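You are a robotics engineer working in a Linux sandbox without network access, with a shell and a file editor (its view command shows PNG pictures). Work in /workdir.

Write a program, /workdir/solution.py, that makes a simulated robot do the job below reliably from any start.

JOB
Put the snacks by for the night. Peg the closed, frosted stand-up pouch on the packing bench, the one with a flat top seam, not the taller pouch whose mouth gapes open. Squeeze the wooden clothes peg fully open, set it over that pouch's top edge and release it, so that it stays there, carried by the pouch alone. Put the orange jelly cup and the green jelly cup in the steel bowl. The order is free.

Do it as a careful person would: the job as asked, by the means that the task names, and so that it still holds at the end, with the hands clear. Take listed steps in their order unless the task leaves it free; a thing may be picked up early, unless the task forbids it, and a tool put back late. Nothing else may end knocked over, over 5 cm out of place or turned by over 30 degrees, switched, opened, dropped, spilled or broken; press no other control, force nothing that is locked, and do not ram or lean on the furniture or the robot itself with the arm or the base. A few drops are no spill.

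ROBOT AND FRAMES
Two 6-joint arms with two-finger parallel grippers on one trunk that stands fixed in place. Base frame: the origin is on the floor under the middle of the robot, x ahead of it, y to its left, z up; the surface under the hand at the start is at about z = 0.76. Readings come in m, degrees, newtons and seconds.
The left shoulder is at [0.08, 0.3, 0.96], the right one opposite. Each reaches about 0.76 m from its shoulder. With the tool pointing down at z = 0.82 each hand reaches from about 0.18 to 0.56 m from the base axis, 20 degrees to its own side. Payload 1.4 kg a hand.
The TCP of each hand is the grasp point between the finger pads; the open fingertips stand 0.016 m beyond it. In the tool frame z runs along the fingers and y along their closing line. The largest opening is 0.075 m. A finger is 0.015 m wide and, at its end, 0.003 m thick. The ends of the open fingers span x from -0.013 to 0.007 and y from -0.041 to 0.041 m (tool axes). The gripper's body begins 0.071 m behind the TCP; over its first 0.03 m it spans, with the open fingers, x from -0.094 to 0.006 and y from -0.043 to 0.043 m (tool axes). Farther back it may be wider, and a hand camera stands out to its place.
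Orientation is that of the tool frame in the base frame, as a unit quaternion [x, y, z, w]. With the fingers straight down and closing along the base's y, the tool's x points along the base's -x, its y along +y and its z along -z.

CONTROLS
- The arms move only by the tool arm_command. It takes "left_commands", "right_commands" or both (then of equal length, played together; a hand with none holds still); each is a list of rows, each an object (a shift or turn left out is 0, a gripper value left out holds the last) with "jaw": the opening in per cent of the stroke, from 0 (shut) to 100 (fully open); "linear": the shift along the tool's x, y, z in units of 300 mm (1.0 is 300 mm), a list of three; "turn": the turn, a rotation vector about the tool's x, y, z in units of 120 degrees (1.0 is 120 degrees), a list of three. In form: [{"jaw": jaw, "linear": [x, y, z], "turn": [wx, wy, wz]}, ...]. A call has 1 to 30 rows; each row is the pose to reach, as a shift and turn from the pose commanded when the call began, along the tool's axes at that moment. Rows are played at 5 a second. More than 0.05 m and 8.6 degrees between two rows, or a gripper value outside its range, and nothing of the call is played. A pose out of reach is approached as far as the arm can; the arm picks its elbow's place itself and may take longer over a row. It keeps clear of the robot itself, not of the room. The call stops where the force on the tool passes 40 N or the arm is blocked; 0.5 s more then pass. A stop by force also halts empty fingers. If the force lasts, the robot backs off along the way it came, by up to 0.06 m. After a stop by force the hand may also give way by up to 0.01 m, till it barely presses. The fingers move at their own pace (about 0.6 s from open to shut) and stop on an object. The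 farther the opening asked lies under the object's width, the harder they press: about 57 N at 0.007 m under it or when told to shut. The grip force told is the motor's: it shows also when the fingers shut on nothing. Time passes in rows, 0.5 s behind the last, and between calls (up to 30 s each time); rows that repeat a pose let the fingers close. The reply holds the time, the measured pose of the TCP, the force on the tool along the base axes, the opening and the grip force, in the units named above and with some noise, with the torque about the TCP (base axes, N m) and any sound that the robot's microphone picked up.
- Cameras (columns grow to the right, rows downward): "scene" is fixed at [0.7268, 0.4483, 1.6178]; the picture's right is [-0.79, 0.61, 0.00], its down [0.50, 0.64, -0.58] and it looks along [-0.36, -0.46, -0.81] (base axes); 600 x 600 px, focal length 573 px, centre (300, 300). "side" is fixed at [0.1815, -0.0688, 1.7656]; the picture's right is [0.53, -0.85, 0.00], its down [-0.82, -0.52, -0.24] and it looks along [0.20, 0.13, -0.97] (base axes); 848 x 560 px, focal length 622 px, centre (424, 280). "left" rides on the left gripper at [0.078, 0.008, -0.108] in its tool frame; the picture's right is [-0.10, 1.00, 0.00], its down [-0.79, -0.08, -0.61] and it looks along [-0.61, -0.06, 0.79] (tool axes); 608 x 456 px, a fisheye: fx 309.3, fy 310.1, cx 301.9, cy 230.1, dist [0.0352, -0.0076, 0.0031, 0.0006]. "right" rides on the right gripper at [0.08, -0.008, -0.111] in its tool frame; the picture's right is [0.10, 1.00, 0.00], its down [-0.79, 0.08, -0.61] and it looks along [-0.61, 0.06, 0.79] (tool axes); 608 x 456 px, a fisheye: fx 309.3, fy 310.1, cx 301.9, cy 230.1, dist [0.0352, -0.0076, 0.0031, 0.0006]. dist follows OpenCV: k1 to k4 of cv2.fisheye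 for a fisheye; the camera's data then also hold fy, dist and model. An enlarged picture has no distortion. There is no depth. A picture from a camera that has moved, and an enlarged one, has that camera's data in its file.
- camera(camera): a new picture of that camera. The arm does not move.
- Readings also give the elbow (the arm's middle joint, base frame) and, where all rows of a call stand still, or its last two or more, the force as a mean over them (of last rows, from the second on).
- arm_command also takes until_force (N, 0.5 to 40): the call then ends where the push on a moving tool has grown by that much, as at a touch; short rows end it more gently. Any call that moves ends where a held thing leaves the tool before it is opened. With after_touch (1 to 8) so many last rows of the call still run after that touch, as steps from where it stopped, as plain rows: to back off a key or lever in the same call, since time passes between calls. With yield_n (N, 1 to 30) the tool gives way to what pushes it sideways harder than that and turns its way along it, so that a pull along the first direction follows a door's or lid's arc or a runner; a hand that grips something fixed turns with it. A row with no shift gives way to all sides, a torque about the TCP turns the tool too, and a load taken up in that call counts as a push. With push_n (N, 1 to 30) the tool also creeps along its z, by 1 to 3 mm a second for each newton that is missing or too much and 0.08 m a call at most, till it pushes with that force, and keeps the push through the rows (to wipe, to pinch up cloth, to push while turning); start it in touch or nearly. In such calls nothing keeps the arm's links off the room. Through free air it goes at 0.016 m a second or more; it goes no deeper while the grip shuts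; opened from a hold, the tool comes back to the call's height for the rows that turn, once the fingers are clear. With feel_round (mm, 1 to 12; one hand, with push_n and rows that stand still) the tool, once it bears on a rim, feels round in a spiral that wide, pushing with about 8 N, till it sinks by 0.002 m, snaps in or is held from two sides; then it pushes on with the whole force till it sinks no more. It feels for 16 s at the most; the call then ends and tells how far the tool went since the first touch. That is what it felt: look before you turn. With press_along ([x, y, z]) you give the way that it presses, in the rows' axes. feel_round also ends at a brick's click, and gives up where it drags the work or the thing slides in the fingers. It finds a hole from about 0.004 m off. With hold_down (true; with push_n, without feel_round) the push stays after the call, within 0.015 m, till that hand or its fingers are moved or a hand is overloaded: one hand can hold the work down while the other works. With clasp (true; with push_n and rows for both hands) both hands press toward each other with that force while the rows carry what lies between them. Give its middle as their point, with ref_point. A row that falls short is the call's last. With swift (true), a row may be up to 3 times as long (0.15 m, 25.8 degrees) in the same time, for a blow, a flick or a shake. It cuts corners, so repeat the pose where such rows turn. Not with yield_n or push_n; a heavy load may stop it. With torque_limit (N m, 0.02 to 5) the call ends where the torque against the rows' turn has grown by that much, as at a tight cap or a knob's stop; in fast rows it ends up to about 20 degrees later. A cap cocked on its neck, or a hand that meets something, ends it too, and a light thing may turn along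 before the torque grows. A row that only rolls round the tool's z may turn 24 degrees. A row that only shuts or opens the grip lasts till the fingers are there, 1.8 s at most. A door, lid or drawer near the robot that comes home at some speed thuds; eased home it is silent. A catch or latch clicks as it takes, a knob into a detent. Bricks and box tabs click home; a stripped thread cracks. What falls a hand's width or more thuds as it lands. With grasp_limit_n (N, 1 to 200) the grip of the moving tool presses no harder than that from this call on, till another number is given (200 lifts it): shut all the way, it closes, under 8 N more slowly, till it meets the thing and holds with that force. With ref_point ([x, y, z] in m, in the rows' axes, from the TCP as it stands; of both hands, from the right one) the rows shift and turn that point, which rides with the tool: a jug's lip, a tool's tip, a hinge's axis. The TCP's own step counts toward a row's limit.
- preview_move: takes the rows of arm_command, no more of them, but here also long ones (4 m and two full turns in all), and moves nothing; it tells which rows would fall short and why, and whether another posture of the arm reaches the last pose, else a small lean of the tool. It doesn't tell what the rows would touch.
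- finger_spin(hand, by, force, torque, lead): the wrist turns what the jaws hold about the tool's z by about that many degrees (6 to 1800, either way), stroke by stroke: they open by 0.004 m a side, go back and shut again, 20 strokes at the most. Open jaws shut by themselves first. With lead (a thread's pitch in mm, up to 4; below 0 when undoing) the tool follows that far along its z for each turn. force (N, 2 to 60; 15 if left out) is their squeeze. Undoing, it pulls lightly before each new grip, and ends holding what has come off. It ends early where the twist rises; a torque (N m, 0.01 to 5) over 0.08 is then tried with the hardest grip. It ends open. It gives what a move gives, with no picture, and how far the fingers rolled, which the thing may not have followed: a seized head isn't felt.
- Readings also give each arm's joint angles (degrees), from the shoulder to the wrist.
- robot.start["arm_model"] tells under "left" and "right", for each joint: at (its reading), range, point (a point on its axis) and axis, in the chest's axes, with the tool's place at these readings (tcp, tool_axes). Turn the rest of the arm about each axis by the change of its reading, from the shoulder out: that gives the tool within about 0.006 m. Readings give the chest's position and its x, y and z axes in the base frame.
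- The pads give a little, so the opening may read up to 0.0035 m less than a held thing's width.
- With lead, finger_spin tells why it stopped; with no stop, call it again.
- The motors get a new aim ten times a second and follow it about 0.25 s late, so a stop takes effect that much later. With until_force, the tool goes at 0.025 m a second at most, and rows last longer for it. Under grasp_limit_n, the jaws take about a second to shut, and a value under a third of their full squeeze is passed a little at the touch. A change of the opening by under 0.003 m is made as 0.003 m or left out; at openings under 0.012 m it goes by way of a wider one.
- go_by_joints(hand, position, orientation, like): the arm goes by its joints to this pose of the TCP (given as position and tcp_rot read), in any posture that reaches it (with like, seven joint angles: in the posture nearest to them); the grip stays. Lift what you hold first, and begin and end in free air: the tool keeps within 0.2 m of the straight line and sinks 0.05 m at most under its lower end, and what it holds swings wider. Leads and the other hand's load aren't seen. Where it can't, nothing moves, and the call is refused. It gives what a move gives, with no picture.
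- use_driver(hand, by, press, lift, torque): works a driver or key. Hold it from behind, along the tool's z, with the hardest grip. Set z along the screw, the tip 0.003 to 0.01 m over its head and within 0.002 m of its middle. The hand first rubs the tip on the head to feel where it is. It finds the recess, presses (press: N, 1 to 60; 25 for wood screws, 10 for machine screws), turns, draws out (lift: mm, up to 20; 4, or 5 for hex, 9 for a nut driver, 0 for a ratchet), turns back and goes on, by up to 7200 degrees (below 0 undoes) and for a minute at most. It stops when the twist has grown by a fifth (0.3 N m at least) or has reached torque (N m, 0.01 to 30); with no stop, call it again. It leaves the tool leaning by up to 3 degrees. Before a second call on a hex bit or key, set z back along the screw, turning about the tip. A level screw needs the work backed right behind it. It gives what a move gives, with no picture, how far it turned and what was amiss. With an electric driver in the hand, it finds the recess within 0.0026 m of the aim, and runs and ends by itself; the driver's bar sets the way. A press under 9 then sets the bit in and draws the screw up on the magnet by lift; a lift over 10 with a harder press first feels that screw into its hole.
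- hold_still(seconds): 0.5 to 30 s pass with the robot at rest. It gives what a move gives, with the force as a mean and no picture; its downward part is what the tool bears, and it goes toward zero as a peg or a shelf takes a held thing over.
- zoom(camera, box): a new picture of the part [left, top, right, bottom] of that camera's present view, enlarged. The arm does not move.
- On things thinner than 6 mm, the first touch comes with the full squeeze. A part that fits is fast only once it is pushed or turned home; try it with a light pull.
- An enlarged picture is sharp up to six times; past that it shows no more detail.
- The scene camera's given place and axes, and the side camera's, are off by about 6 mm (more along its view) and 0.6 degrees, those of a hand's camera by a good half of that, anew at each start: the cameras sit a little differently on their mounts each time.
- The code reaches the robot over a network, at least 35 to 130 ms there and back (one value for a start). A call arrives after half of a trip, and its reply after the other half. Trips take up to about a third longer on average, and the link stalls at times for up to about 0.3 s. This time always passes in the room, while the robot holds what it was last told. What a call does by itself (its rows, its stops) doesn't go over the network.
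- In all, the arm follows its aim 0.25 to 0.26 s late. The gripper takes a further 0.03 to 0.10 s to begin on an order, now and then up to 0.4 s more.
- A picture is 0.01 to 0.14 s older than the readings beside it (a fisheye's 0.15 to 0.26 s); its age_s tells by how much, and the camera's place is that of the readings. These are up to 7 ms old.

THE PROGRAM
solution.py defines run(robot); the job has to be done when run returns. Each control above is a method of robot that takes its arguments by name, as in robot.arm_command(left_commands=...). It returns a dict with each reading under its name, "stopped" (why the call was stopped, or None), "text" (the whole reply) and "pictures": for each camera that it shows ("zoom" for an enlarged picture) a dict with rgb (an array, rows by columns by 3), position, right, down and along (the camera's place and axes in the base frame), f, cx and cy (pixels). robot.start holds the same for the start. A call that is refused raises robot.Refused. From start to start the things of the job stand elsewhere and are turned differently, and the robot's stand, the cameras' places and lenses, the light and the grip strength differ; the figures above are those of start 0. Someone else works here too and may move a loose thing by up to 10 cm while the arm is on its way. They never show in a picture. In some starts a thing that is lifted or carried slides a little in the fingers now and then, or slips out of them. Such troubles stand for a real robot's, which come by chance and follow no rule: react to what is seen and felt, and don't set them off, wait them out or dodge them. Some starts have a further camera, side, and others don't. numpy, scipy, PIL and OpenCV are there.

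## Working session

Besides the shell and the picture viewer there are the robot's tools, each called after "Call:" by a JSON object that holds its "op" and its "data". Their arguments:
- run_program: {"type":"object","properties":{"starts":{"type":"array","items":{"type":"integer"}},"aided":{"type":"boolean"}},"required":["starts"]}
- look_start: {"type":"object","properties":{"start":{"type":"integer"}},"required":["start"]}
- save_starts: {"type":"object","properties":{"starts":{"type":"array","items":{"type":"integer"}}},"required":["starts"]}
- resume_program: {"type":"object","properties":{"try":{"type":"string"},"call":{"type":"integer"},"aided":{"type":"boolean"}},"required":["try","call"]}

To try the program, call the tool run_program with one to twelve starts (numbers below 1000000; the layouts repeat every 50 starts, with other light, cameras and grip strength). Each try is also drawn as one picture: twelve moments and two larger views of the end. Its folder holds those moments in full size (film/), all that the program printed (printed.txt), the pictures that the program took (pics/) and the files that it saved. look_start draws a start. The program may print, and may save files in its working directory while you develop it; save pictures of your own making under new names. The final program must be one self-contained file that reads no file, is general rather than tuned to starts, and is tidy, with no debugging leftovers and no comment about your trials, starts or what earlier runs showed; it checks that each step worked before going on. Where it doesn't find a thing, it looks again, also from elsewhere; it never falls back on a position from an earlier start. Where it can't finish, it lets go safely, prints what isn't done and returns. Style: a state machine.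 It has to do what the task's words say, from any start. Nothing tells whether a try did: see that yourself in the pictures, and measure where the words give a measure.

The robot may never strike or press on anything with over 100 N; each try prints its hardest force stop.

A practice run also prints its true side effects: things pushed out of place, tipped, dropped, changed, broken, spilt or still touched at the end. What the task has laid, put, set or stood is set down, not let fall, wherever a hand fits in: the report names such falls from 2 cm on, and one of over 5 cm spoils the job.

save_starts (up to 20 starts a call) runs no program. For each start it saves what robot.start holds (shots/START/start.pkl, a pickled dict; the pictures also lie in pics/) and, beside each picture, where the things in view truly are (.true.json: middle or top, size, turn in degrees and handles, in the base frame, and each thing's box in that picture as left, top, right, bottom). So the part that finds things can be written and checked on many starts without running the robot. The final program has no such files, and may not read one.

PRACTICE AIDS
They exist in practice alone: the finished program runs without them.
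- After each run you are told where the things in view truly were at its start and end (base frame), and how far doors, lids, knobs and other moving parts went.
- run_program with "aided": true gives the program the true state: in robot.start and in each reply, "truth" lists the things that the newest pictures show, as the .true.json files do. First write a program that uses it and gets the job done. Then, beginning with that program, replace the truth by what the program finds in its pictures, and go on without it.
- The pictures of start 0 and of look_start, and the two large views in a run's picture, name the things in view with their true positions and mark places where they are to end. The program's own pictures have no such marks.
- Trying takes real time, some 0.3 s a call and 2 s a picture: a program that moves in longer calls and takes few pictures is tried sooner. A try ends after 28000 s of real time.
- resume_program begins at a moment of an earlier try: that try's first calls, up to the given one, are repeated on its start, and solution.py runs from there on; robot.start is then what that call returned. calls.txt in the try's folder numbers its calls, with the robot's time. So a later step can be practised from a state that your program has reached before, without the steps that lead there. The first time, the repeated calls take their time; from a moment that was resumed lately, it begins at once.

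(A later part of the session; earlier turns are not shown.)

```bash
cd /workdir && cat src/c_arm.py
```

```text
# ------------------------------------------------------------------ the arms

class Setback(Exception):
    """A step did not work; the job goes on from a safe state."""


class BadGrip(Setback):
    """What the hand holds has to be set down and taken anew."""


UPPER_ARM, FOREARM, WRIST, CRANK, HAND = 0.264, (0.245, 0.06), 0.074, 0.044, 0.1663
LIMITS = np.array([[-148, 173], [-88, 118], [2, 175], [-88, 88], [2, 178], [-118, 118]])
PLAY = np.array([0.17, 0.52, 0.24, 0.24, 0.2, 0.3])  # how far each joint stops short of its aim
HOME = np.array([-5.0, 3, 82, 78, 90, 0])
STROKE = 0.075
CAMERA = np.array([0.08, 0, -0.11])
FINGERS_DOWN = turn(Y, 180)

# Balls that cover the hand: x, y, z in the tool frame and radius. A finger's y counts from its pad.
FINGER_BALLS = 0.001 * np.array([
    (4, 2, 14, 2), (-4, 2, 14, 2), (3, 3, 4, 3.5), (-13, 3, 4, 3.5), (2, 5, -8, 5), (-23, 5, -8, 5),
    (-1, 8, -25, 8), (-22, 8, -25, 9), (-45, 8, -28, 8), (-5, 12, -45, 12), (-33, 12, -45, 13),
    (-60, 10, -42, 11), (-85, 10, -48, 10)])
BODY_BALLS = 0.001 * np.array(
    [(x, y, -68, 25) for x in (-76, -44, -12) for y in (-38, 0, 38)]
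    + [(-44, 0, z, 38) for z in (-110, -150, -190, -230)]
    + [(-85, 0, -100, 25), (25, 0, -126, 16), (55, 0, -122, 16), (87, 0, -119, 28)])


class Arm:
    """Kinematics, body model and motion of one arm."""

    def __init__(self, link, name):
        self.link, self.name, self.side = link, name, 1 if name == 'left' else -1
        self.command, self.lead = self.tool, np.zeros(6)  # lead: how far the aim is into each joint's play
        self.held = None

    @property
    def tool(self):
        readings = self.link.readings
        rotation = Rotation.from_quat(readings[f'{self.name}_tcp_rot']).as_matrix()
        return pose(readings[f'{self.name}_position'], rotation)

    @property
    def joints(self):
        return self.solve(self.tool)[0]

    @property
    def width(self):
        return self.link.readings[f'{self.name}_width']

    def frames(self, joints):
        """The frames of shoulder, elbow, wrist, knuckle and tool."""
        q, side = np.moveaxis(joints, -1, 0), self.side
        shoulder = shift(0.06, 0.3 * side, 0.96) @ turn(Z, -side * q[0]) @ shift(0.02)
        elbow = shoulder @ turn(Y, q[1]) @ shift(z=UPPER_ARM)
        wrist = elbow @ turn(Y, q[2] - 90) @ shift(FOREARM[0], 0, FOREARM[1])
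        knuckle = wrist @ turn(Y, q[3]) @ shift(WRIST)
        tool = knuckle @ turn(Z, side * (q[4] - 90)) @ turn(X, -side * q[5]) @ turn(Y, 90) @ shift(CRANK, 0, HAND)
        return shoulder, elbow, wrist, knuckle, tool

    def solve(self, tool):
        """Joint angles for tool poses, and the slack left: degrees to a limit or millimetres of reach."""
        knuckle = at(tool @ shift(-CRANK, 0, -HAND)) - [0.06, 0.3 * self.side, 0.96]
        yaw = np.degrees(np.arctan2(knuckle[..., Y], knuckle[..., X]))
        local = turn(Z, -yaw) @ tool
        pitch = np.arctan2(-local[..., Z, Z], local[..., X, Z])
        out = norm(knuckle[..., :2], axis=-1) - 0.02 - WRIST * np.cos(pitch)
        up = knuckle[..., Z] + WRIST * np.sin(pitch)
        span, fore = np.hypot(out, up), np.hypot(*FOREARM)
        bend = np.arccos(np.clip((span ** 2 - UPPER_ARM ** 2 - fore ** 2) / (2 * UPPER_ARM * fore), -1, 1))
        lift = np.degrees(np.arctan2(out, up) - np.arctan2(fore * np.sin(bend), UPPER_ARM + fore * np.cos(bend)))
        elbow = np.degrees(bend + np.arctan2(FOREARM[1], FOREARM[0]))
        swing = np.degrees(np.arcsin(np.clip(local[..., Y, Z], -1, 1)))
        rest = turn(Z, -swing) @ turn(Y, -np.degrees(pitch)) @ local @ turn(Y, -90)
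        roll = np.degrees(np.arctan2(rest[..., Z, Y], rest[..., Y, Y]))
        joints = np.stack([-self.side * yaw, lift, elbow, np.degrees(pitch) + 90 - lift - elbow,
                           90 + self.side * swing, -self.side * roll], -1)
        room = np.minimum(joints - LIMITS[:, 0], LIMITS[:, 1] - joints).min(-1)
        return joints, np.minimum(room, 1000 * (UPPER_ARM + fore - span))

    def balls(self, joints, width, load=None):
        """Middles and radii of balls that cover the hand and its load, then nine for the limbs."""
        shoulder, elbow, wrist, knuckle, tool = self.frames(joints)
        finger = FINGER_BALLS + [0, width / 2, 0, 0]
        hand = np.r_[np.stack([finger, finger * [1, -1, 1, 1]], 1).reshape(-1, 4), BODY_BALLS]
        if load is not None:
            hand = np.r_[hand, load.balls]
        limbs = [at(a) + (at(b) - at(a)) * share for a, b in ((shoulder, elbow), (elbow, wrist))
                 for share in (0.25, 0.5, 0.75, 1)] + [at(knuckle @ shift(z=0.065))]
        radii = np.r_[hand[:, 3] + 0.04 * norm(hand[:, :3], axis=1), np.full(len(limbs), 0.055)]
        return np.concatenate([carry(tool, hand[:, :3]), np.stack(limbs, -2)], -2), radii

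    def play(self, poses, jaw=None, **options):
        """Sends the poses as rows. Returns why the robot stopped, or None."""
        for begin in range(0, len(poses), 30):
            steps = [untwist(inverse(self.command) @ target) for target in poses[begin:begin + 30]]
            rows = [{'linear': list(step[:3] / 0.3), 'turn': list(step[3:] / 120)} for step in steps]
            if jaw is not None:
                rows[0]['jaw'] = jaw
            stopped = self.link.move(**{f'{self.name}_commands': rows}, **options)
            if stopped:
                self.command, self.lead = self.tool, np.zeros(6)
                return stopped
            aims = np.array([self.command, *poses[begin:begin + 30]])
            for change in np.diff(self.solve(aims)[0], axis=0):
                self.lead = np.clip(self.lead + change, -PLAY, PLAY)
            self.command = aims[-1]
        return None

    def follow(self, stations, pace=1.0, **options):
        """Goes through the joint positions, easing in and out. Returns why it stopped, or None."""
        path = through([self.solve(self.command)[0], *stations], 40)
        tools = self.frames(path)[-1]
        steps = np.array([untwist(step) for step in inverse(tools[:-1]) @ tools[1:]])
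        rows = np.maximum(norm(steps[:, :3], axis=1) / 0.03, norm(steps[:, 3:], axis=1) / 5.2) / pace
        clock = np.r_[0, np.cumsum(rows + 1e-9)]
        count = int(clock[-1]) + 1
        times = clock[-1] * (1 - np.cos(np.pi * np.r_[1:count + 1, count] / count)) / 2
        joints = np.stack([np.interp(times, clock, angle) for angle in path.T], -1)
        return self.play(self.frames(joints)[-1], **options)

    def advance(self, changes, pace=0.5, **options):
        """Turns the joints by a series of changes, aiming farther by the play of those that reverse."""
        aims, lead = [self.solve(self.command)[0]], self.lead
        for change in changes:
            slack = np.where(abs(change) > 0.005, np.sign(change) * PLAY - lead, 0)
            aims += [aims[-1] + slack, aims[-1] + slack + change]
            lead = lead + slack
        return self.follow(aims[1:], pace, **options)

    def line(self, goal, pace=0.5, **options):
        """Goes straight to a pose."""
        start = self.tool
        step = untwist(inverse(start) @ goal)
        count = int(norm(step[:3]) / 0.015) + 1
        path, slack = self.solve(np.array([start @ twist(step * k / count) for k in range(count + 1)]))
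        if slack[-1] < 0:
            raise Setback(f'the {self.name} arm cannot reach')
        return self.advance(np.diff(path, axis=0) * (np.ptp(path, axis=0) > 0.07), pace, **options)

    def creep(self, point, rise, across, shove):
        """Moves a point of the tool up and along a level direction; the wrist alone makes the latter."""
        here = self.joints
        change = self.solve(shift(z=rise) @ self.tool)[0] - here
        spots = at(self.frames(here + np.r_[np.zeros((1, 6)), 0.1 * np.eye(6)])[-1] @ point)
        effect = (spots[1:] - spots[0]) @ across / 0.1 * [0, 0, 0, 1, 1, 0]
        effect[abs(effect) < 0.45 * abs(effect).max()] = 0
        return self.advance([change + shove * effect / (effect @ effect)], 0.2)

    def place(self, goal, within=0.002, pace=0.5):
        """Goes straight to a pose and corrects until the readings agree."""
        for _ in range(5):
            error = untwist(inverse(self.tool) @ goal)
            if norm(error[:3]) < within and norm(error[3:]) < 1.5:
                return
            stopped = self.line(goal, pace)
            if stopped:
                raise Setback(f'the {self.name} arm stopped: {stopped}')

    def grip(self, width, force=200):
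        self.play([self.command] * 3, 100 * width / STROKE, grasp_limit_n=force)
        return self.width


def through(stations, count):
    """Evenly spaced joint positions along a chain of stations."""
    legs = [np.linspace(a, b, count, endpoint=False) for a, b in zip(stations, stations[1:])]
    return np.concatenate([*legs, stations[-1:]])


class Link:
    """The robot's latest readings, and its cameras with their corrections."""

    def __init__(self, robot):
        self.robot, self.readings = robot, robot.start
        self.arms = {name: Arm(self, name) for name in ('left', 'right')}
        pictures = robot.start['pictures']
        self.fixed = [name for name in ('side', 'scene') if name in pictures]
        self.gains = {name: white_balance(picture) for name, picture in pictures.items()}
        self.lenses = {name: Lens(picture) for name, picture in pictures.items()}
        self.mounts = {name: inverse(arm.tool) @ self.lenses[name].frame for name, arm in self.arms.items()}
        self.offsets = {name: np.zeros(3) for name in pictures}  # of a hand's camera: in the tool frame

    def move(self, **arguments):
        self.readings = self.robot.arm_command(**arguments)
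        return self.readings['stopped']

    def correct(self, camera, frame):
        axes = self.arms[camera].tool[:3, :3] if camera in self.arms else np.eye(3)
        return pose(axes @ self.offsets[camera]) @ frame

    def lens(self, camera):
        lens = Lens(self.lenses[camera].data)
        if camera in self.arms:
            lens.frame = self.arms[camera].tool @ self.mounts[camera]
        lens.frame = self.correct(camera, lens.frame)
        return lens

    def look(self, camera, point=None, radius=None):
        """A new picture: the whole view, or enlarged around a point."""
        if point is None:
            picture = self.robot.camera(camera=camera)['pictures'][camera]
        else:
            lens = self.lens(camera)
            half = np.clip(radius * lens.scale(point), 20, lens.size.min() / 2)
            middle = np.clip(lens.project(point), half, lens.size - half)
            box = [int(edge) for edge in (*(middle - half), *(middle + half))]
            picture = self.robot.zoom(camera=camera, box=box)['pictures']['zoom']
        view = View(picture, self.gains[camera])
        view.frame = self.correct(camera, view.frame)
        return view
```

```bash
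cd /workdir && cat src/b_vision.py
```

```text
# ------------------------------------------------------------------ seeing

COLOURS = {  # ranges of hue, saturation and value
    'green': ((118, 170), (0.42, 1), (0.12, 1)),
    'orange': ((12, 36), (0.42, 1), (0.12, 1)),
    'wood': ((30, 55), (0.21, 0.8), (0.12, 1)),
    'rolls': ((62, 116), (0.25, 1), (0.15, 1)),
    'teal': ((165, 195), (0.25, 0.7), (0.2, 1)),
    'bench': ((196, 216), (0.33, 1), (0.2, 1)),
    'grey': ((0, 360), (0, 0.3), (0, 1)),
}
BENCH_BLUE = np.array([0.59, 1.0, 1.26])


class Lens:
    """A camera's place and projection."""

    def __init__(self, picture):
        self.data = picture
        self.size = np.array(picture['rgb'].shape[1::-1])
        self.frame = pose(picture['position'], np.stack([picture[k] for k in ('right', 'down', 'along')], 1))

    def project(self, points):
        local = (np.asarray(points) - at(self.frame)) @ self.frame[:3, :3]
        radius = norm(local[..., :2], axis=-1, keepdims=True) + 1e-12
        angle = np.minimum(np.arctan2(radius, local[..., 2:]), 1.5)
        if self.data.get('model') == 'fisheye':
            spread = angle * np.polyval([*self.data['dist'][::-1], 1], angle ** 2)
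        else:
            spread = np.tan(angle)
        focal = [self.data['f'], self.data.get('fy', self.data['f'])]
        centre = [self.data['cx'] - 0.5, self.data['cy'] - 0.5]
        return local[..., :2] / radius * spread * focal + centre

    def scale(self, point):
        """Pixels per metre at a point."""
        return self.data['f'] / norm(point - at(self.frame))

    def shows(self, points):
        pixels = self.project(points)
        return ((pixels > 1) & (pixels < self.size - 2)).all(-1)


class View(Lens):
    """A picture with its camera."""

    def __init__(self, picture, gain=1.0):
        super().__init__(picture)
        self.rgb = cv2.GaussianBlur(np.float32(picture['rgb'] * gain / 255), (0, 0), 0.7).clip(0, 1)
        self.hsv = cv2.cvtColor(self.rgb, cv2.COLOR_RGB2HSV)

    def read(self, image, points):
        """The image's values where the points appear, zero outside the picture."""
        pixels = np.moveaxis(self.project(points), -1, 0)[::-1]
        return map_coordinates(image, pixels, np.float32, order=1)

    def flatten(self, image, frame, half, step):
        """The image laid onto a square in the frame's xy plane."""
        ticks = np.arange(-round(half / step), round(half / step) + 1) * step
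        x, y = np.meshgrid(ticks, ticks)
        return self.read(image, carry(frame, np.stack([x, y, 0 * x], -1)))

    def colour(self, name):
        low, high = np.array(COLOURS[name], float).T
        return cv2.inRange(self.hsv, low, high) // 255


def white_balance(picture):
    """Gains that bring the bench's blue close to its usual hue."""
    view = View(picture)
    blue = view.rgb[cv2.inRange(view.hsv, (185, 0.3, 0.35), (225, 0.8, 1)) > 0]
    if len(blue) < 1000:
        return np.ones(3)
    blue = np.median(blue, 0)
    return (BENCH_BLUE * blue[1] / blue) ** 0.85


def disc(radius):
    return cv2.getStructuringElement(cv2.MORPH_ELLIPSE, (2 * int(round(radius)) + 1,) * 2)


def grow(mask, pixels):
    return cv2.dilate(mask.astype(np.uint8), disc(pixels))


def sharpen(view, mask):
    """Moves a mask's edge to halfway between the colours on either side of it."""
    inside, outside = cv2.erode(mask, disc(2)), 1 - grow(mask, 3)
    unlike = []
    for part in (inside, outside):
        colour = cv2.GaussianBlur(view.rgb * part[..., None], (0, 0), 3)
        weight = cv2.GaussianBlur(np.float32(part), (0, 0), 3)[..., None] + 1e-9
        unlike.append(norm(view.rgb - colour / weight, axis=-1))
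    return inside | (1 - outside) & (unlike[0] < unlike[1])


def blobs(view, colour, height, around, half, step=0.001):
    """Patches of a colour on a level plane, as (pose, length, width, area)."""
    plane = shift(around[0], around[1], height)
    flat = (view.flatten(view.colour(colour), plane, half, step) > 0.5).astype(np.uint8)
    flat = cv2.morphologyEx(flat, cv2.MORPH_CLOSE, np.ones((3, 3)))
    for contour in cv2.findContours(flat, cv2.RETR_EXTERNAL, cv2.CHAIN_APPROX_SIMPLE)[0]:
        (column, row), sides, angle = cv2.minAreaRect(contour)
        place = plane @ shift(column * step - half, row * step - half)
        yield (place @ turn(Z, angle + 90 * (sides[1] > sides[0])), max(sides) * step,
               min(sides) * step, cv2.contourArea(contour) * step ** 2)


def stencil(flat, points, step):
    """For each spot of a flattened image, the image's mean over the points laid around that spot."""
    cells = np.round(np.asarray(points)[:, :2] / step).astype(int)
    border, size = abs(cells).max(), len(flat)
    padded = np.pad(flat, border)
    return sum(padded[row:row + size, column:column + size] for column, row in cells + border) / len(cells)


def peaks(votes, least, spacing, step):
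    """Up to three highest spots of a flattened image, as (shift from its middle, row, column)."""
    votes, middle = np.float32(votes), len(votes) // 2
    for _ in range(3):
        row, column = np.unravel_index(votes.argmax(), votes.shape)
        if votes[row, column] > least:
            yield shift((column - middle) * step, (row - middle) * step), row, column
        cv2.circle(votes, (int(column), int(row)), round(spacing / step), 0, -1)


def outline(view, pieces, frame, spacing):
    """Points, in the body's frame, on the outline of a body made of convex pieces."""
    flats = [view.project(carry(frame, piece)).astype(np.float32) for piece in pieces]
    hulls = [cv2.convexHull(flat, returnPoints=False)[:, 0] for flat in flats]
    result = []
    for k, (piece, hull) in enumerate(zip(pieces, hulls)):
        points = np.concatenate([np.linspace(a, b, int(norm(b - a) / spacing) + 1, endpoint=False)
                                 for a, b in zip(piece[hull], piece[np.roll(hull, 1)])])
        others = [flats[j][hulls[j]] for j in range(len(pieces)) if j != k]
        result += [point for point, pixel in zip(points, view.project(carry(frame, points)))
                   if all(cv2.pointPolygonTest(other, tuple(pixel), True) < -1 for other in others)]
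    return np.array(result)


def soften(errors):
    """Residuals whose squares grow only slowly for outliers."""
    return np.sign(errors) * np.sqrt(np.log1p(errors ** 2))


def refine(residuals, start):
    """Least squares on parameters that are counted in their own standard deviations."""
    def total(x):
        return np.r_[residuals(x), x]

    def slope(x):
        return np.stack([(total(x + d) - total(x - d)) / 0.02 for d in 0.01 * np.eye(len(x))], 1)

    return least_squares(total, start, slope, method='lm', max_nfev=25).x


def fit_outline(view, mask, hidden, pieces, guess, doubt, grain=0.0004):
    """Moves a body until its outline lies on the mask's edge.

    doubt: how far the guess may be off, as a twist in the body's frame.
    Returns the pose and the share of the outline that agrees with the picture.
    """
    mask = mask.astype(np.uint8)
    edge = (cv2.distanceTransform(1 - mask, cv2.DIST_L2, 0) - cv2.distanceTransform(mask, cv2.DIST_L2, 0)
            + mask - 0.5) / view.scale(at(guess))
    grain = max(grain, 0.8 / view.scale(at(guess)))
    step, doubt = np.zeros(6), np.array(doubt, float)
    for tolerance in (8 * grain, 3 * grain, grain, grain):
        frame = guess @ twist(step * doubt)
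        every = outline(view, pieces, frame, 3 * grain)
        placed = carry(frame, every)
        points = every[view.shows(placed) & (view.read(hidden, placed) < 0.5)]
        if len(points) < 12:
            return guess, 0.0

        def errors(step):
            return view.read(edge, carry(guess @ twist(step * doubt), points))

        step = refine(lambda step: 12 / np.sqrt(len(points)) * soften(errors(step) / tolerance), step)
    agreeing = np.sum(abs(errors(step)) < 2 * grain)
    return guess @ twist(step * doubt), agreeing / max(len(points), 0.5 * len(every))


def rough_cups(view, colour, around, half):
    """Patches that may be the cup: vivid, or amid bare bench. The likeliest first."""
    middle, rated = grid(*[np.linspace(-0.012, 0.012, 7)] * 2, [0.012]).T, []
    for place, length, width, area in blobs(view, colour, BENCH + 0.008, around, half):
        if 0.018 < length < 0.06 and width > 0.013 and area > 0.0002 and area > 0.55 * length * width:
            cup = pose([*at(place)[:2], BENCH])
            vivid = np.percentile(view.read(view.hsv[..., 1], carry(cup, middle)), 85)
            rated.append((2 * vivid + view.read(view.colour('bench'), carry(cup, circle(0.035))).mean(), cup))
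    return [cup for rating, cup in sorted(rated, key=first, reverse=True) if rating > 1.25]


def rough_pegs(view, around, half, step=0.002):
    """Wooden bars of the peg's length, the likeliest first."""
    plane = shift(around[0], around[1], BENCH + PEG_HALF[Z])
    wood = view.flatten(view.colour('wood') * (view.rgb[..., 1] - view.rgb[..., 2]), plane, half, step)
    wood = np.minimum(wood, 0.18) / 0.18
    bare = stencil(view.flatten(view.colour('bench'), plane, half, step), circle(0.045, count=16), step)
    thirds = [grid(middle + np.array([-0.008, 0, 0.008]), (-0.002, 0.002), [0]).T for middle in (-0.023, 0, 0.023)]
    flanks = [grid(np.linspace(-0.03, 0.03, 5), [side], [0]).T for side in (-0.018, 0.018)]
    flanks += [grid(end * np.array([0.042, 0.048, 0.054]), [0], [0]).T for end in (-1, 1)]
    turns = turn(Z, np.arange(0, 180, 7.5))
    votes = np.array([np.min([stencil(wood, carry(turned, part), step) for part in thirds], 0)
                      - 0.5 * np.sum([stencil(wood, carry(turned, part), step) for part in flanks], 0)
                      for turned in turns])
    return [plane @ spot @ turns[votes[:, row, column].argmax()]
            for spot, row, column in peaks(votes.max(0) * (0.4 + bare), 0.15, 0.04, step)]


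def rough_pouches(view, around, half):
    return [pose([*at(place)[:2], BENCH + ROLLS_HEIGHT]) for place, length, width, area
            in blobs(view, 'rolls', BENCH + 0.065, around, half, 0.002) if area > 0.0012 and length < 0.25]


def rough_bowls(view, around, half, step=0.004):
    """The circle on the rim's level that is grey inside and coloured outside."""
    plane, grey = shift(around[0], around[1], BENCH + BOWL_HEIGHT), view.colour('grey')
    inside, outside = (view.flatten(image, plane, half + BOWL_RIM, step) for image in (grey, 1 - grey))
    votes = np.mean([stencil(inside, [0.92 * point], step) * stencil(outside, [1.08 * point], step)
                     for point in circle(BOWL_RIM)], 0)
    return [plane @ spot for spot, row, column in peaks(votes, 0.35, 0.1, step)][:1]


def cup_in_bowl(view, colour, bowl, step=0.002):
    """Where a patch of the cup's colour lies on the steel of the bowl's bottom, or None."""
    plane = bowl @ shift(z=0.01 - BOWL_DEPTH)
    sight = at(view.frame) - at(plane)
    if sight[Z] < 0.9 * norm(sight[:2]):
        return None
    jelly, steel = (view.flatten(view.colour(name), plane, 0.1, step) for name in (colour, 'grey'))
    votes = stencil(jelly, np.r_[circle(0.004, count=4), circle(0.008, count=8)], step)
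    votes *= stencil(steel, circle(0.028, count=16), step)
    return next((plane @ spot @ shift(z=-0.01) for spot, row, column in peaks(votes, 0.25, 0.02, step)
                 if norm(at(spot)) < 0.065), None)


def find_sealer(views):
    """The middle of the sealer's teal base, or None."""
    base = SEALER_HALF * grid(np.linspace(-1, 1, 12), (-1, 0, 1), (-1, 0, 1)).T
    lever = carry(SEALER_LEVER, grid(np.linspace(-0.05, 0.15, 10), (-0.015, 0, 0.015), (-0.01, 0.01)).T)
    x, y = grid(np.arange(0.5, 1.0, 0.01), np.arange(-0.7, 0.0, 0.01))
    places = shift(x, y, BENCH + SEALER_HALF[Z])
    points = carry(places, np.r_[base, lever])
    votes = sum(view.read(view.colour('teal') - view.colour('bench').astype(np.float32), points).mean(1)
                for view in views)
    return places[votes.argmax()] if votes.max() > 0.1 else None


def fit_cup(view, colour, guess, doubt):
    scale = view.scale(at(guess))
    near = np.zeros(view.rgb.shape[:2], np.uint8)
    cv2.circle(near, np.int32(view.project(at(guess) + 0.008 * UP)), int(0.03 * scale), 1, -1)
    body = cv2.morphologyEx(view.colour(colour) & near, cv2.MORPH_CLOSE, disc(0.002 * scale))
    body = binary_fill_holes(body)
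    near = grow(body, 0.004 * scale)
    mask = binary_fill_holes(body | near & (view.rgb[..., 0] > 0.62 * view.rgb[..., 2]))
    return fit_outline(view, mask, 0 * near, CUP, guess, doubt, 0.0005)


def fit_any_cup(view, colour, foot, doubt):
    """Fits the cup standing on its flange or, if that fits badly, in the other ways it can rest."""
    upright, lying, inverted = RESTS[colour]
    place, quality = fit_cup(view, colour, foot @ upright, doubt)
    if quality > 0.8:
        return place, quality
    guesses = [foot @ inverted, *(foot @ turn(Z, np.arange(0, 360, 45)) @ lying)]
    tipped = max((fit_cup(view, colour, guess, np.r_[doubt[:3], 10, 3, 10]) for guess in guesses), key=second)
    return tipped if tipped[1] > quality + 0.15 else (place, quality)


def fit_bowl(view, guess, doubt):
    grey = cv2.morphologyEx(view.colour('grey'), cv2.MORPH_CLOSE, disc(0.004 * view.scale(at(guess))))
    return fit_outline(view, grey, 0 * grey, [circle(BOWL_RIM, count=72)], guess, doubt, 0.0015)


def wood_masks(view, scale):
    """Where the peg is, and where something dark may hide it."""
    wood = cv2.morphologyEx(view.colour('wood'), cv2.MORPH_OPEN, disc(0.0003 * scale))
    wood = binary_fill_holes(sharpen(view, wood))
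    return wood, cv2.erode(np.uint8(~wood & (view.hsv[..., 2] < 0.4)), disc(0.0007 * scale))


def fit_peg(view, guess, doubt, opening=0.0):
    wood, hidden = wood_masks(view, view.scale(at(guess)))
    return fit_outline(view, wood, hidden, peg_slats(opening), guess, doubt, 0.0003)


def fit_lying_peg(view, guess, doubt):
    """Fits the peg on the bench, whose blue also sets off the shaded sides."""
    scale = view.scale(at(guess))
    wood, hidden = wood_masks(view, scale)
    whole = grow(wood, 0.006 * scale) & (view.rgb[..., 0] > 0.75 * view.rgb[..., 2])
    whole = binary_fill_holes(cv2.morphologyEx(whole, cv2.MORPH_CLOSE, disc(0.0012 * scale)))
    nearer = pose(0.07 * (at(view.frame) - at(guess))) @ guess
    return max((fit_outline(view, mask, hidden & ~mask, peg_slats(), start, doubt, 0.0003)
                for mask, start in ((whole, guess), (whole, nearer), (wood, guess))), key=second)


def fork_evidence(view, peg):
    """Above zero if the gap between the peg's tails shows at its -x end, below if at its +x end."""
    facing = np.sign(carry(inverse(peg), [at(view.frame)])[0, Y]) * PEG_HALF[Y]

    def shade(along, across):
        points = grid(along, [facing], across).T
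        return np.log(view.read(view.rgb[..., 0], carry(peg, points)) + 0.05)

    oddness = []
    for end in (-1, 1):
        wood = np.median(shade(end * np.linspace(0.006, 0.014, 9), (-0.004, -0.003, 0.003, 0.004)))
        gap = shade(end * np.linspace(0.02, 0.034, 15), (-0.002, -0.0015, -0.001, 0.001, 0.0015, 0.002))
        oddness.append(np.mean(abs(gap - wood)))
    return oddness[0] - oddness[1]


def orient_peg(view, peg):
    """The same pose with the peg's mouth and hinge the right way round."""
    ways = [peg @ turn(Z, yaw) @ turn(X, roll) for roll in (0, 90) for yaw in (0, 180)]
    return max(ways, key=lambda way: fork_evidence(view, way))


def match_peg(view, guess, reach, opening=0.0):
    """Slides the peg across the line of sight to where it covers the most wood."""
    scale = view.scale(at(guess))
    wood, hidden = wood_masks(view, scale)
    score = np.where(wood, 1, np.where(hidden, 0, -1)).astype(np.float32)
    best = -np.inf, guess
    ticks = np.arange(-reach, reach + 1e-6, 0.0015)
    moves = grid(ticks, ticks, [0]).T @ view.frame[:3, :3].T
    for angle in (-8, -4, 0, 4, 8):
        turned = guess @ turn(Y, angle)
        inside = np.concatenate([(slat[:, None] + slat[None]).reshape(-1, 3) / 2 for slat in peg_slats(opening)])
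        inside = 0.8 * inside + 0.2 * inside * [1, 0, 1]
        outside = grid(np.linspace(-0.04, 0.04, 11), [0], (-0.012, 0.012)).T
        outside = np.r_[outside, grid((-0.042, 0.042), [0], np.linspace(-0.005, 0.005, 5)).T]
        votes = sum(sign * view.read(score, carry(turned, points) + moves[:, None]).mean(1)
                    for sign, points in ((1, inside), (-0.6, outside)))
        if votes.max() > best[0]:
            best = votes.max(), pose(moves[votes.argmax()]) @ turned
    return best[1]


def find_fingertips(view, tool, width):
    """Where the corners of both fingertips appear, near where they should be; or None."""
    blue, green, red = view.rgb[..., 2], view.rgb[..., 1], view.rgb[..., 0]
    brightness = view.hsv[..., 2] + 3 * np.maximum(np.maximum(red, green) - blue - 0.04, 0)
    half, step, tips = 0.016, 0.0001, []
    for side in (-1, 1):
        plane = tool @ shift(0.006, side * (width / 2 + 0.0016), 0.016) @ turn(Y, -31)
        flat = view.flatten(brightness, plane, half, step)
        dark = np.uint8(flat < np.mean(np.percentile(flat, (2, 60))))
        labels = cv2.connectedComponents(cv2.morphologyEx(dark, cv2.MORPH_OPEN, disc(3)))[1]
        base = labels[:, 0][labels[:, 0] > 0]
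        if not len(base):
            return None
        rows, columns = np.nonzero(labels == np.bincount(base).argmax())
        seen = np.array([columns.max(), rows[columns > columns.max() - 8].mean()]) * step - half
        tips.append((at(plane), at(plane @ shift(*seen))))
    return np.swapaxes(tips, 0, 1)


def ring_likeness(view, frame, half, step):
    """How much each spot of a square in the frame's xy plane looks like the end of a wafer roll."""
    flat = view.flatten(view.rgb[..., 1] - 0.6 * view.rgb[..., 2], frame, half, step)
    ticks = np.arange(-round(0.006 / step), round(0.006 / step) + 1) * step
    radius = np.hypot(*np.meshgrid(ticks, ticks))
    hole, wall = radius < 0.0031, (radius > 0.0039) & (radius < 0.006)

    def mean(image, where):
        return cv2.filter2D(image, -1, np.float32(where / where.sum()))

    variance = np.maximum(mean(flat ** 2, hole | wall) - mean(flat, hole | wall) ** 2, 0)
    return (mean(flat, wall) - mean(flat, hole)) / (2.2 * np.sqrt(variance + 1.5e-4))


def match_pouch(view, guess, reach, headings, step=0.0005):
    """Slides and turns the pattern of roll ends around a guess to where it fits best."""
    border = round(0.045 / step)
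    likeness = cv2.dilate(ring_likeness(view, guess, reach + 0.045, step), disc(0.0012 / step))
    turns = turn(Z, np.array(headings))
    votes = np.array([stencil(likeness, carry(turned, ROLL_ENDS), step)[border:-border, border:-border]
                      for turned in turns])
    spot, row, column = next(peaks(votes.max(0), -np.inf, reach, step))
    return guess @ spot @ turns[votes[:, row, column].argmax()]


def fit_pouch(view, guess, doubt, step=0.0002):
    """Refines the pouch's pose on its roll ends; returns it and the share of them that agree."""
    x, doubt = np.zeros(6), np.array(doubt, float)
    for reach in (0.003, 0.002, 0.0015):
        frame, count, ends, spots = guess @ twist(x * doubt), round(reach / step), [], []
        for end in ROLL_ENDS:
            likeness = ring_likeness(view, frame @ pose(end), reach + 0.006, step)[30:-30, 30:-30]
            row, column = np.unravel_index(likeness.argmax(), likeness.shape)
            if likeness.max() > 0.5:
                ends.append(end)
                spots.append(end + [(column - count) * step, (row - count) * step, 0])
        if len(ends) < 5:
            return guess, 0.0
        pixels = view.project(carry(frame, spots))

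        def errors(x):
            return (view.project(carry(guess @ twist(x * doubt), ends)) - pixels) / view.scale(at(guess))

        x = refine(lambda x: 4 * soften(errors(x).ravel() / (0.25 * reach)), x)
    return guess @ twist(x * doubt), np.sum(norm(errors(x), axis=1) < 0.0007) / len(ROLL_ENDS)
```

```bash
cd /workdir && cat src/d_plan.py
```

```text
# ------------------------------------------------------------------ planning

BOXES = {  # boxes that cover each thing: frame and half size
    'peg': [(shift(), PEG_HALF)],
    'pouch': [(shift(z=SEAM_TOP - 0.08), (0.076, 0.013, 0.08)), (shift(z=SEAM_TOP - 0.098), (0.074, 0.034, 0.062))],
    'sealer': [(shift(), SEALER_HALF + 0.015), (SEALER_LEVER, (0.18, 0.04, 0.035))],
    **dict.fromkeys(CUPS, [(shift(z=0.011), (0.018, 0.018, 0.012))]),
}
SHELF = shift(0.02, 0, 0.8), (0.11, 0.4, 0.16)  # carries the arms
OPENING = {'peg': 0.028, **dict.fromkeys(CUPS, 0.052)}
OPENING_IN_BOWL = 0.044
BITE = 0.003  # how far the peg's mouth goes over the seam: only the very edge is stiff enough to carry it


def tail_grip(slant):
    """The peg's pose in a hand that pinches its tails, slanting toward the camera's side."""
    return shift(0.003, 0, 0.015) @ turn(Y, slant - 90) @ turn(X, -90) @ shift(0.013)


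def leans_off(grip):
    """Whether a hand that holds the peg by its mouth half leaves room for another at its tails."""
    return grip[..., Z, X] < np.where(grip[..., X, X] < 0, 0.16, -0.26)


def box_distance(frame, half, points):
    beyond = abs(carry(inverse(frame), points)) - half
    return norm(np.maximum(beyond, 0), axis=-1) + np.minimum(beyond.max(-1), 0)


def ball_distance(points, middles, radii):
    squares = (points ** 2).sum(-1)[..., None] - 2 * points @ middles.T + (middles ** 2).sum(-1)
    return (np.sqrt(np.maximum(squares, 0)) - radii).min(-1)


def distance_to(name, frame, points):
    if name != 'bowl':
        return np.min([box_distance(frame @ part, half, points) for part, half in BOXES[name]], 0)
    local = points - at(frame)
    out, up = norm(local[..., :2], axis=-1), local[..., Z]
    wall = abs(np.minimum(BOWL_SPHERE - np.hypot(out, up + 0.003), up + BOWL_DEPTH))
    return np.minimum(np.hypot(out - 0.097, up) - 0.003, np.where(up < 0, wall, 1))


class Held:
    """A thing in a hand, with its pose in the tool frame."""

    def __init__(self, name, grip, squeezed=False):
        self.name, self.grip, self.squeezed = name, grip, squeezed
        if name == 'peg':
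            middles, radius = grid(np.linspace(-0.03, 0.03, 5), [0], [0]).T, 0.006
        else:
            middles, radius = np.r_[circle(0.015, 0.003, 8), [[0, 0, 0.017]]], 0.005
        self.balls = np.c_[carry(grip, middles), np.full(len(middles), radius)]


class Planner:
    """Knows where the things stand, and picks poses and routes that keep clear of them.

    A merit is zero at best, and -inf where nothing is fit.
    """

    def __init__(self, arms):
        self.arms = arms
        self.places = {}
        self.map_frame, self.bare = shift(0.5, 0, BENCH), np.zeros((201, 201), np.uint8)

    def other(self, arm):
        return next(other for other in self.arms.values() if other is not arm)

    def map_bench(self, view):
        self.bare |= view.flatten(view.colour('bench'), self.map_frame, 0.5, 0.005) > 0.5

    def bare_around(self, points):
        """How far the bench is bare around points on it."""
        reach = cv2.distanceTransform(cv2.morphologyEx(self.bare, cv2.MORPH_CLOSE, disc(3)), cv2.DIST_L2, 5)
        cells = (points - at(self.map_frame))[..., 1::-1] / 0.005 + 100
        return 0.005 * map_coordinates(reach, np.moveaxis(cells, -1, 0), order=1)

    def in_bowl(self, name):
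        return name in CUPS and {name, 'bowl'} <= set(self.places) and apart(self.places[name], self.places['bowl']) < 0.066

    def room(self, points, skip=()):
        """The distance from points to the nearest thing."""
        gaps = [distance_to(name, frame, points) for name, frame in self.places.items() if name not in skip]
        return np.min([np.ones(points.shape[:-1]), *gaps], 0)

    def gaps(self, arm, joints, width, skip=()):
        """The gap from each of the arm's balls to anything; skipping the bench spares only fingertips and load."""
        middles, radii = arm.balls(joints, width, None if 'load' in skip else arm.held)
        gaps = np.minimum(self.room(middles, skip),
                          middles[..., Z] - BENCH + 0.025 * ('bench' in skip) * (radii < 0.009))
        gaps[..., :-9] = np.minimum(gaps[..., :-9], box_distance(*SHELF, middles[..., :-9, :]))
        if 'arm' not in skip:
            other = self.other(arm)
            gaps = np.minimum(gaps, ball_distance(middles, *other.balls(other.joints, other.width, other.held)) - 0.015)
        return gaps - radii

    def clearance(self, *conditions):
        return self.gaps(*conditions).min(-1)

    def rate(self, arm, ways, width, skip=(), need=0.006, want=0.03):
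        """The merits of ways (candidate, step, pose), by the arm's slack and clearance."""
        joints, slack = arm.solve(ways)
        slack, gap = slack.min(1), self.clearance(arm, joints, width, skip).min(1, initial=1)
        merit = 2 * np.minimum(gap / want - 1, 0) + 1.5 * np.minimum(slack / 18 - 1, 0)
        return np.where((gap > need) & (slack > 3), merit, -np.inf)

    def best(self, arm, ways, cost, options, *conditions):
        """The best merit among ways that have a cost, and the option that belongs to it."""
        fit = np.flatnonzero(arm.solve(ways)[1].min(1, initial=99) > 3)
        fit, found = fit[np.argsort(cost[fit])], (-np.inf, None)
        for some in np.array_split(fit, len(fit) // 100 + 1):
            if not len(some) or -cost[some[0]] < found[0]:
                break
            merit = self.rate(arm, ways[some], *conditions) - cost[some]
            if merit.max() > found[0]:
                found = merit.max(), options[some[merit.argmax()]]
        return found

    def route(self, arm, goal):
        """The shortest of a few chains of joint positions to the goal that soon gains a good clearance."""
        start = arm.joints
        ends = np.array([start, goal])[:, None]
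        end_gaps, end_balls = self.gaps(arm, ends, arm.width), arm.balls(ends, arm.width, arm.held)[0]
        lifts = np.array([(0, -a, -b, 0, 0, 0) for a, b in ((0, 0), (8, 0), (8, 8), (20, 0), (15, 15), (32, 10))])
        chains = [[start, start + a, *middle, goal + b, goal] for middle in ([], [HOME]) for a in lifts for b in lifts]
        chains.sort(key=lambda chain: norm(np.diff(chain, axis=0) * [1, 1, 1, 0.5, 0.5, 0.3], axis=1).sum())
        most, best = -np.inf, None
        for chain in chains:
            path = through(chain, 15)
            gaps = self.gaps(arm, path, arm.width)
            gone = norm(arm.balls(path, arm.width, arm.held)[0] - end_balls, axis=-1)
            spare = (gaps - np.minimum((end_gaps + 0.25 * gone).min(0), 0.04)).min() + 0.004
            clear = (gaps > np.minimum(end_gaps.min(0) - 0.004, 0.012)).all()
            if clear and spare > most and arm.solve(arm.frames(path)[-1])[1].min() > 0:
                most, best = spare, chain[1:]
                if spare > 0:
                    break
        if best is None:
            raise Setback(f'no clear way for the {arm.name} arm')
        return best

    def vantage(self, arm, point, cost, distances=(0.26, 0.32), skip=()):
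        """A pose well clear of everything from which the hand's camera sees a point."""
        yaw, tilt, roll, aim, away = grid(range(-135, 136, 15), range(0, 61, 10), range(-90, 91, 30), (8, 20), distances)
        sights = pose(point) @ turn(Z, yaw) @ FINGERS_DOWN @ turn(Y, -tilt) @ turn(Z, roll)
        tools = sights @ shift(z=-away) @ turn(Y, aim) @ pose(-CAMERA)
        rays = carry(sights, grid([0], [0], -np.linspace(0.02, 0.25, 12)).T)
        cost = (cost(-sights[:, :3, Z]) + 3 * (self.room(rays, skip).min(1) < 0.025)
                + norm(arm.solve(tools)[0] - arm.joints, axis=1) / 200)
        return self.best(arm, tools[:, None], cost, tools, arm.width, (), 0.035, 0.07)

    def grasp(self, arm, name, place, passing=False):
        """The tool's pose on a cup, or on the mouth half of the peg; for passing it on, leaning off its tails."""
        foot, rest = footprint(name, place)
        if name == 'peg':
            yaw, tilt, roll = grid((0, 180), range(-35, 36, 5), (-14, -7, 0, 7, 14))
            cost = abs(tilt) / 40 + yaw / 600 + abs(roll) / 10 + 9 * passing * np.where(yaw, tilt < 20, tilt > 5)
            foot, height = foot @ shift(0.02), 0.0015
        else:
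            lying = abs(rest[Z, Z]) < 0.9
            yaw, tilt, roll = grid(range(0, 360, 180 if lying else 10), range(-20, 41, 10), [0])
            cost, height = abs(tilt - 20) / 60, 0.005
        axes = turn(Z, yaw) @ FINGERS_DOWN @ turn(X, roll) @ turn(Y, -tilt)
        corners = [(x, y, z) for x, z in ((0.006, 0), (-0.005, 0), (-0.024, -0.02)) for y in (-0.008, 0.008)]
        tips = shift(z=height - carry(axes, corners)[..., Z].min(1)) @ axes @ shift(z=-0.016)
        pads = carry(tips, [(-0.001, 0, 0.011)])[:, 0] * [1, 1, 0]
        tools = foot @ pose(-pads) @ tips
        ways = tools[:, None] @ shift(z=-np.array([0, 0.025, 0.05]))
        stretch = max(apart(foot, arm.frames(HOME)[0]) - 0.47, 0)
        cost = cost + abs(arm.solve(tools)[0][:, 5]) / 300 + stretch / 0.07
        return self.best(arm, ways, cost, tools, OPENING[name], (name, 'bench', 'arm'), 0.0)

    def into_bowl(self, arm, grip):
        """The tool's pose for letting go of a cup low inside the bowl, and the way out from there."""
        bowl = self.places['bowl']
        outward = at(bowl) - at(arm.frames(HOME)[0])
        facing = pose(at(bowl)) @ turn(Z, np.degrees(np.arctan2(outward[Y], outward[X])))
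        out, aside, yaw, tilt, roll, spare = np.random.default_rng(0).uniform(
            (-0.075, -0.04, -30, 10, -115, 0), (0.015, 0.04, 30, 70, 115, 1), (30000, 6)).T
        cups = turn(Z, yaw) @ FINGERS_DOWN @ turn(Y, -tilt) @ turn(Z, roll) @ grip
        cups = shift(out, aside) @ pose(-carry(cups, [(0, 0, 0.008)])[:, 0]) @ cups
        points = carry(cups, np.concatenate([piece[::3] for piece in CUP]))
        wall = -0.003 - np.sqrt(np.maximum(BOWL_SPHERE ** 2 - (points[..., :2] ** 2).sum(-1), 0))
        height = (np.maximum(wall, -BOWL_DEPTH) - points[..., Z]).max(1) + 0.005 + 0.03 * spare ** 4
        cups = facing @ shift(z=height) @ cups
        ways = shift(z=np.array([0, 0.02, 0.05, 0.09])) @ (cups @ inverse(grip))[:, None] @ shift(z=-np.array([0, 0, 0.01, 0.025]))
        others = [self.places[name] for name in CUPS if self.in_bowl(name)]
        crowding = np.maximum(0.046 - apart(cups, others[0]), 0) / 0.007 if others else 0.5 - np.minimum(abs(aside) / 0.04, 0.5)
        cost = (height + BOWL_DEPTH) / 0.015 + 2 * spare ** 4 + (1 - cups[:, Z, Z]) + crowding
        return self.best(arm, ways, cost, ways, OPENING_IN_BOWL, ('bench', 'load', 'arm', *CUPS), 0.0, 0.015)

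    def onto_bench(self, arm, usefulness):
        """The tool's pose for setting its load on bare bench, where it is of the most use."""
        name, grip = arm.held.name, arm.held.grip
        x, y, yaw, tilt = np.random.default_rng(0).uniform((0.28, -0.3, -150, -35), (0.52, 0.3, 150, 40), (30000, 4)).T
        loads = turn(Z, yaw) @ FINGERS_DOWN @ turn(Y, -tilt) @ grip
        loads = pose(-at(loads)) @ loads
        shape = np.concatenate(peg_slats() if name == 'peg' else [piece[::3] for piece in CUP])
        height = -carry(loads, shape)[..., Z].min(1)
        loads = shift(x, y, BENCH + height) @ loads
        free = np.minimum(self.bare_around(at(loads)), self.room(at(loads)) - 0.01)
        cost = np.hypot(x - 0.38, y) / 0.3 + height / 0.004 - np.minimum(free, 0.08) / 0.03
        some = np.flatnonzero(free > 0.04)
        some = some[np.argsort(cost[some])[:1500]]
        ways = shift(z=np.array([0, 0.05])) @ (loads[some] @ inverse(grip))[:, None]
        merit = self.rate(arm, ways, OPENING[name], ('bench',)) - cost[some]
        rated = [(merit[k] + max(usefulness(loads[some[k]]), -20), ways[k, 0]) for k in np.argsort(-merit)[:240:4]]
        return max(rated, key=first, default=(-np.inf, None))

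    def onto_pouch(self, arm, grip):
        """The pose of the peg's mouth on the top edge, in the pouch's frame, with the rolls in the camera's view."""
        flip, along, tip, lean = grid((0, 180), (0.005, 0.015, 0.025, 0.035, 0.045), (-8, -4, 0, 4, 8), (-4, 0, 4))
        seats = turn(Z, flip) @ shift(-along, 0, SEAM_TOP) @ turn(Z, 90) @ turn(Y, 90 + tip) @ turn(Z, lean)
        tools = self.places['pouch'] @ seats @ inverse(grip @ MOUTH)
        ways = np.stack([shift(z=-BITE) @ tools, shift(z=0.02) @ tools, shift(z=0.03) @ tools @ shift(z=-0.02)], 1)
        ends = carry(inverse(shift(z=0.01) @ tools) @ self.places['pouch'], ROLL_ENDS) - CAMERA
        unseen = np.mean(ends[..., X] > 0.02 * ends[..., Z], -1)
        cost = along / 0.08 + abs(tip) / 10 + abs(lean) / 6 + 4 * unseen
        return self.best(arm, ways, cost, seats, 0.045, ('peg', 'arm', 'load'), 0.002, 0.02)

    def meeting(self, giver, taker, grip):
        """The poses of the giving tool and of the peg for passing it to the taker's grip on its tails."""
        random = np.random.default_rng(0)
        pegs = pose(random.uniform((0.3, -0.2, 0.84), (0.48, 0.15, 1.02), (60000, 3)),
                    Rotation.random(60000, random_state=random).as_matrix())
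        sides = turn(X, 180 * random.integers(2, size=len(pegs)))
        gives = (pegs @ sides @ inverse(giver.held.grip))[:, None] @ shift(z=-np.array([0, 0.05]))
        takes = (pegs @ inverse(grip))[:, None] @ shift(z=-np.array([0, 0.06]))
        sight = at(pegs) - at(takes[:, 0] @ pose(CAMERA))
        fit = (giver.solve(gives)[1].min(1) > 8) & (taker.solve(takes)[1].min(1) > 8) & (sight[:, Z] < -0.04)
        pegs, gives, takes, sight = pegs[fit], gives[fit], takes[fit], sight[fit]
        behind = at(pegs) + sight * ((BENCH - at(pegs)[:, Z]) / sight[:, Z])[:, None]
        backdrop = np.minimum(self.bare_around(behind), self.room(np.linspace(at(pegs), behind, 6, axis=1)).min(1))
        merit = (sum(self.rate(arm, ways, 0.03, ('arm',), 0.025, 0.05) for arm, ways in ((giver, gives), (taker, takes)))
                 + np.minimum(backdrop, 0.1) / 0.05 - (at(pegs)[:, Z] - BENCH) / 0.2
                 + np.minimum(self.bare_around(at(pegs)), 0.08) / 0.06)
        for k in np.argsort(-merit)[:np.isfinite(merit).sum()]:
            balls = [arm.balls(arm.solve(ways[k, 0])[0], 0.02) for arm, ways in ((giver, gives), (taker, takes))]
            (middles, radii), (others, sizes) = [(m[r > 0.02], r[r > 0.02]) for m, r in balls]
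            if (ball_distance(middles, others, sizes) - radii).min() > 0.018:
                return gives[k, 0], pegs[k]
        raise BadGrip('the hands cannot meet')
```

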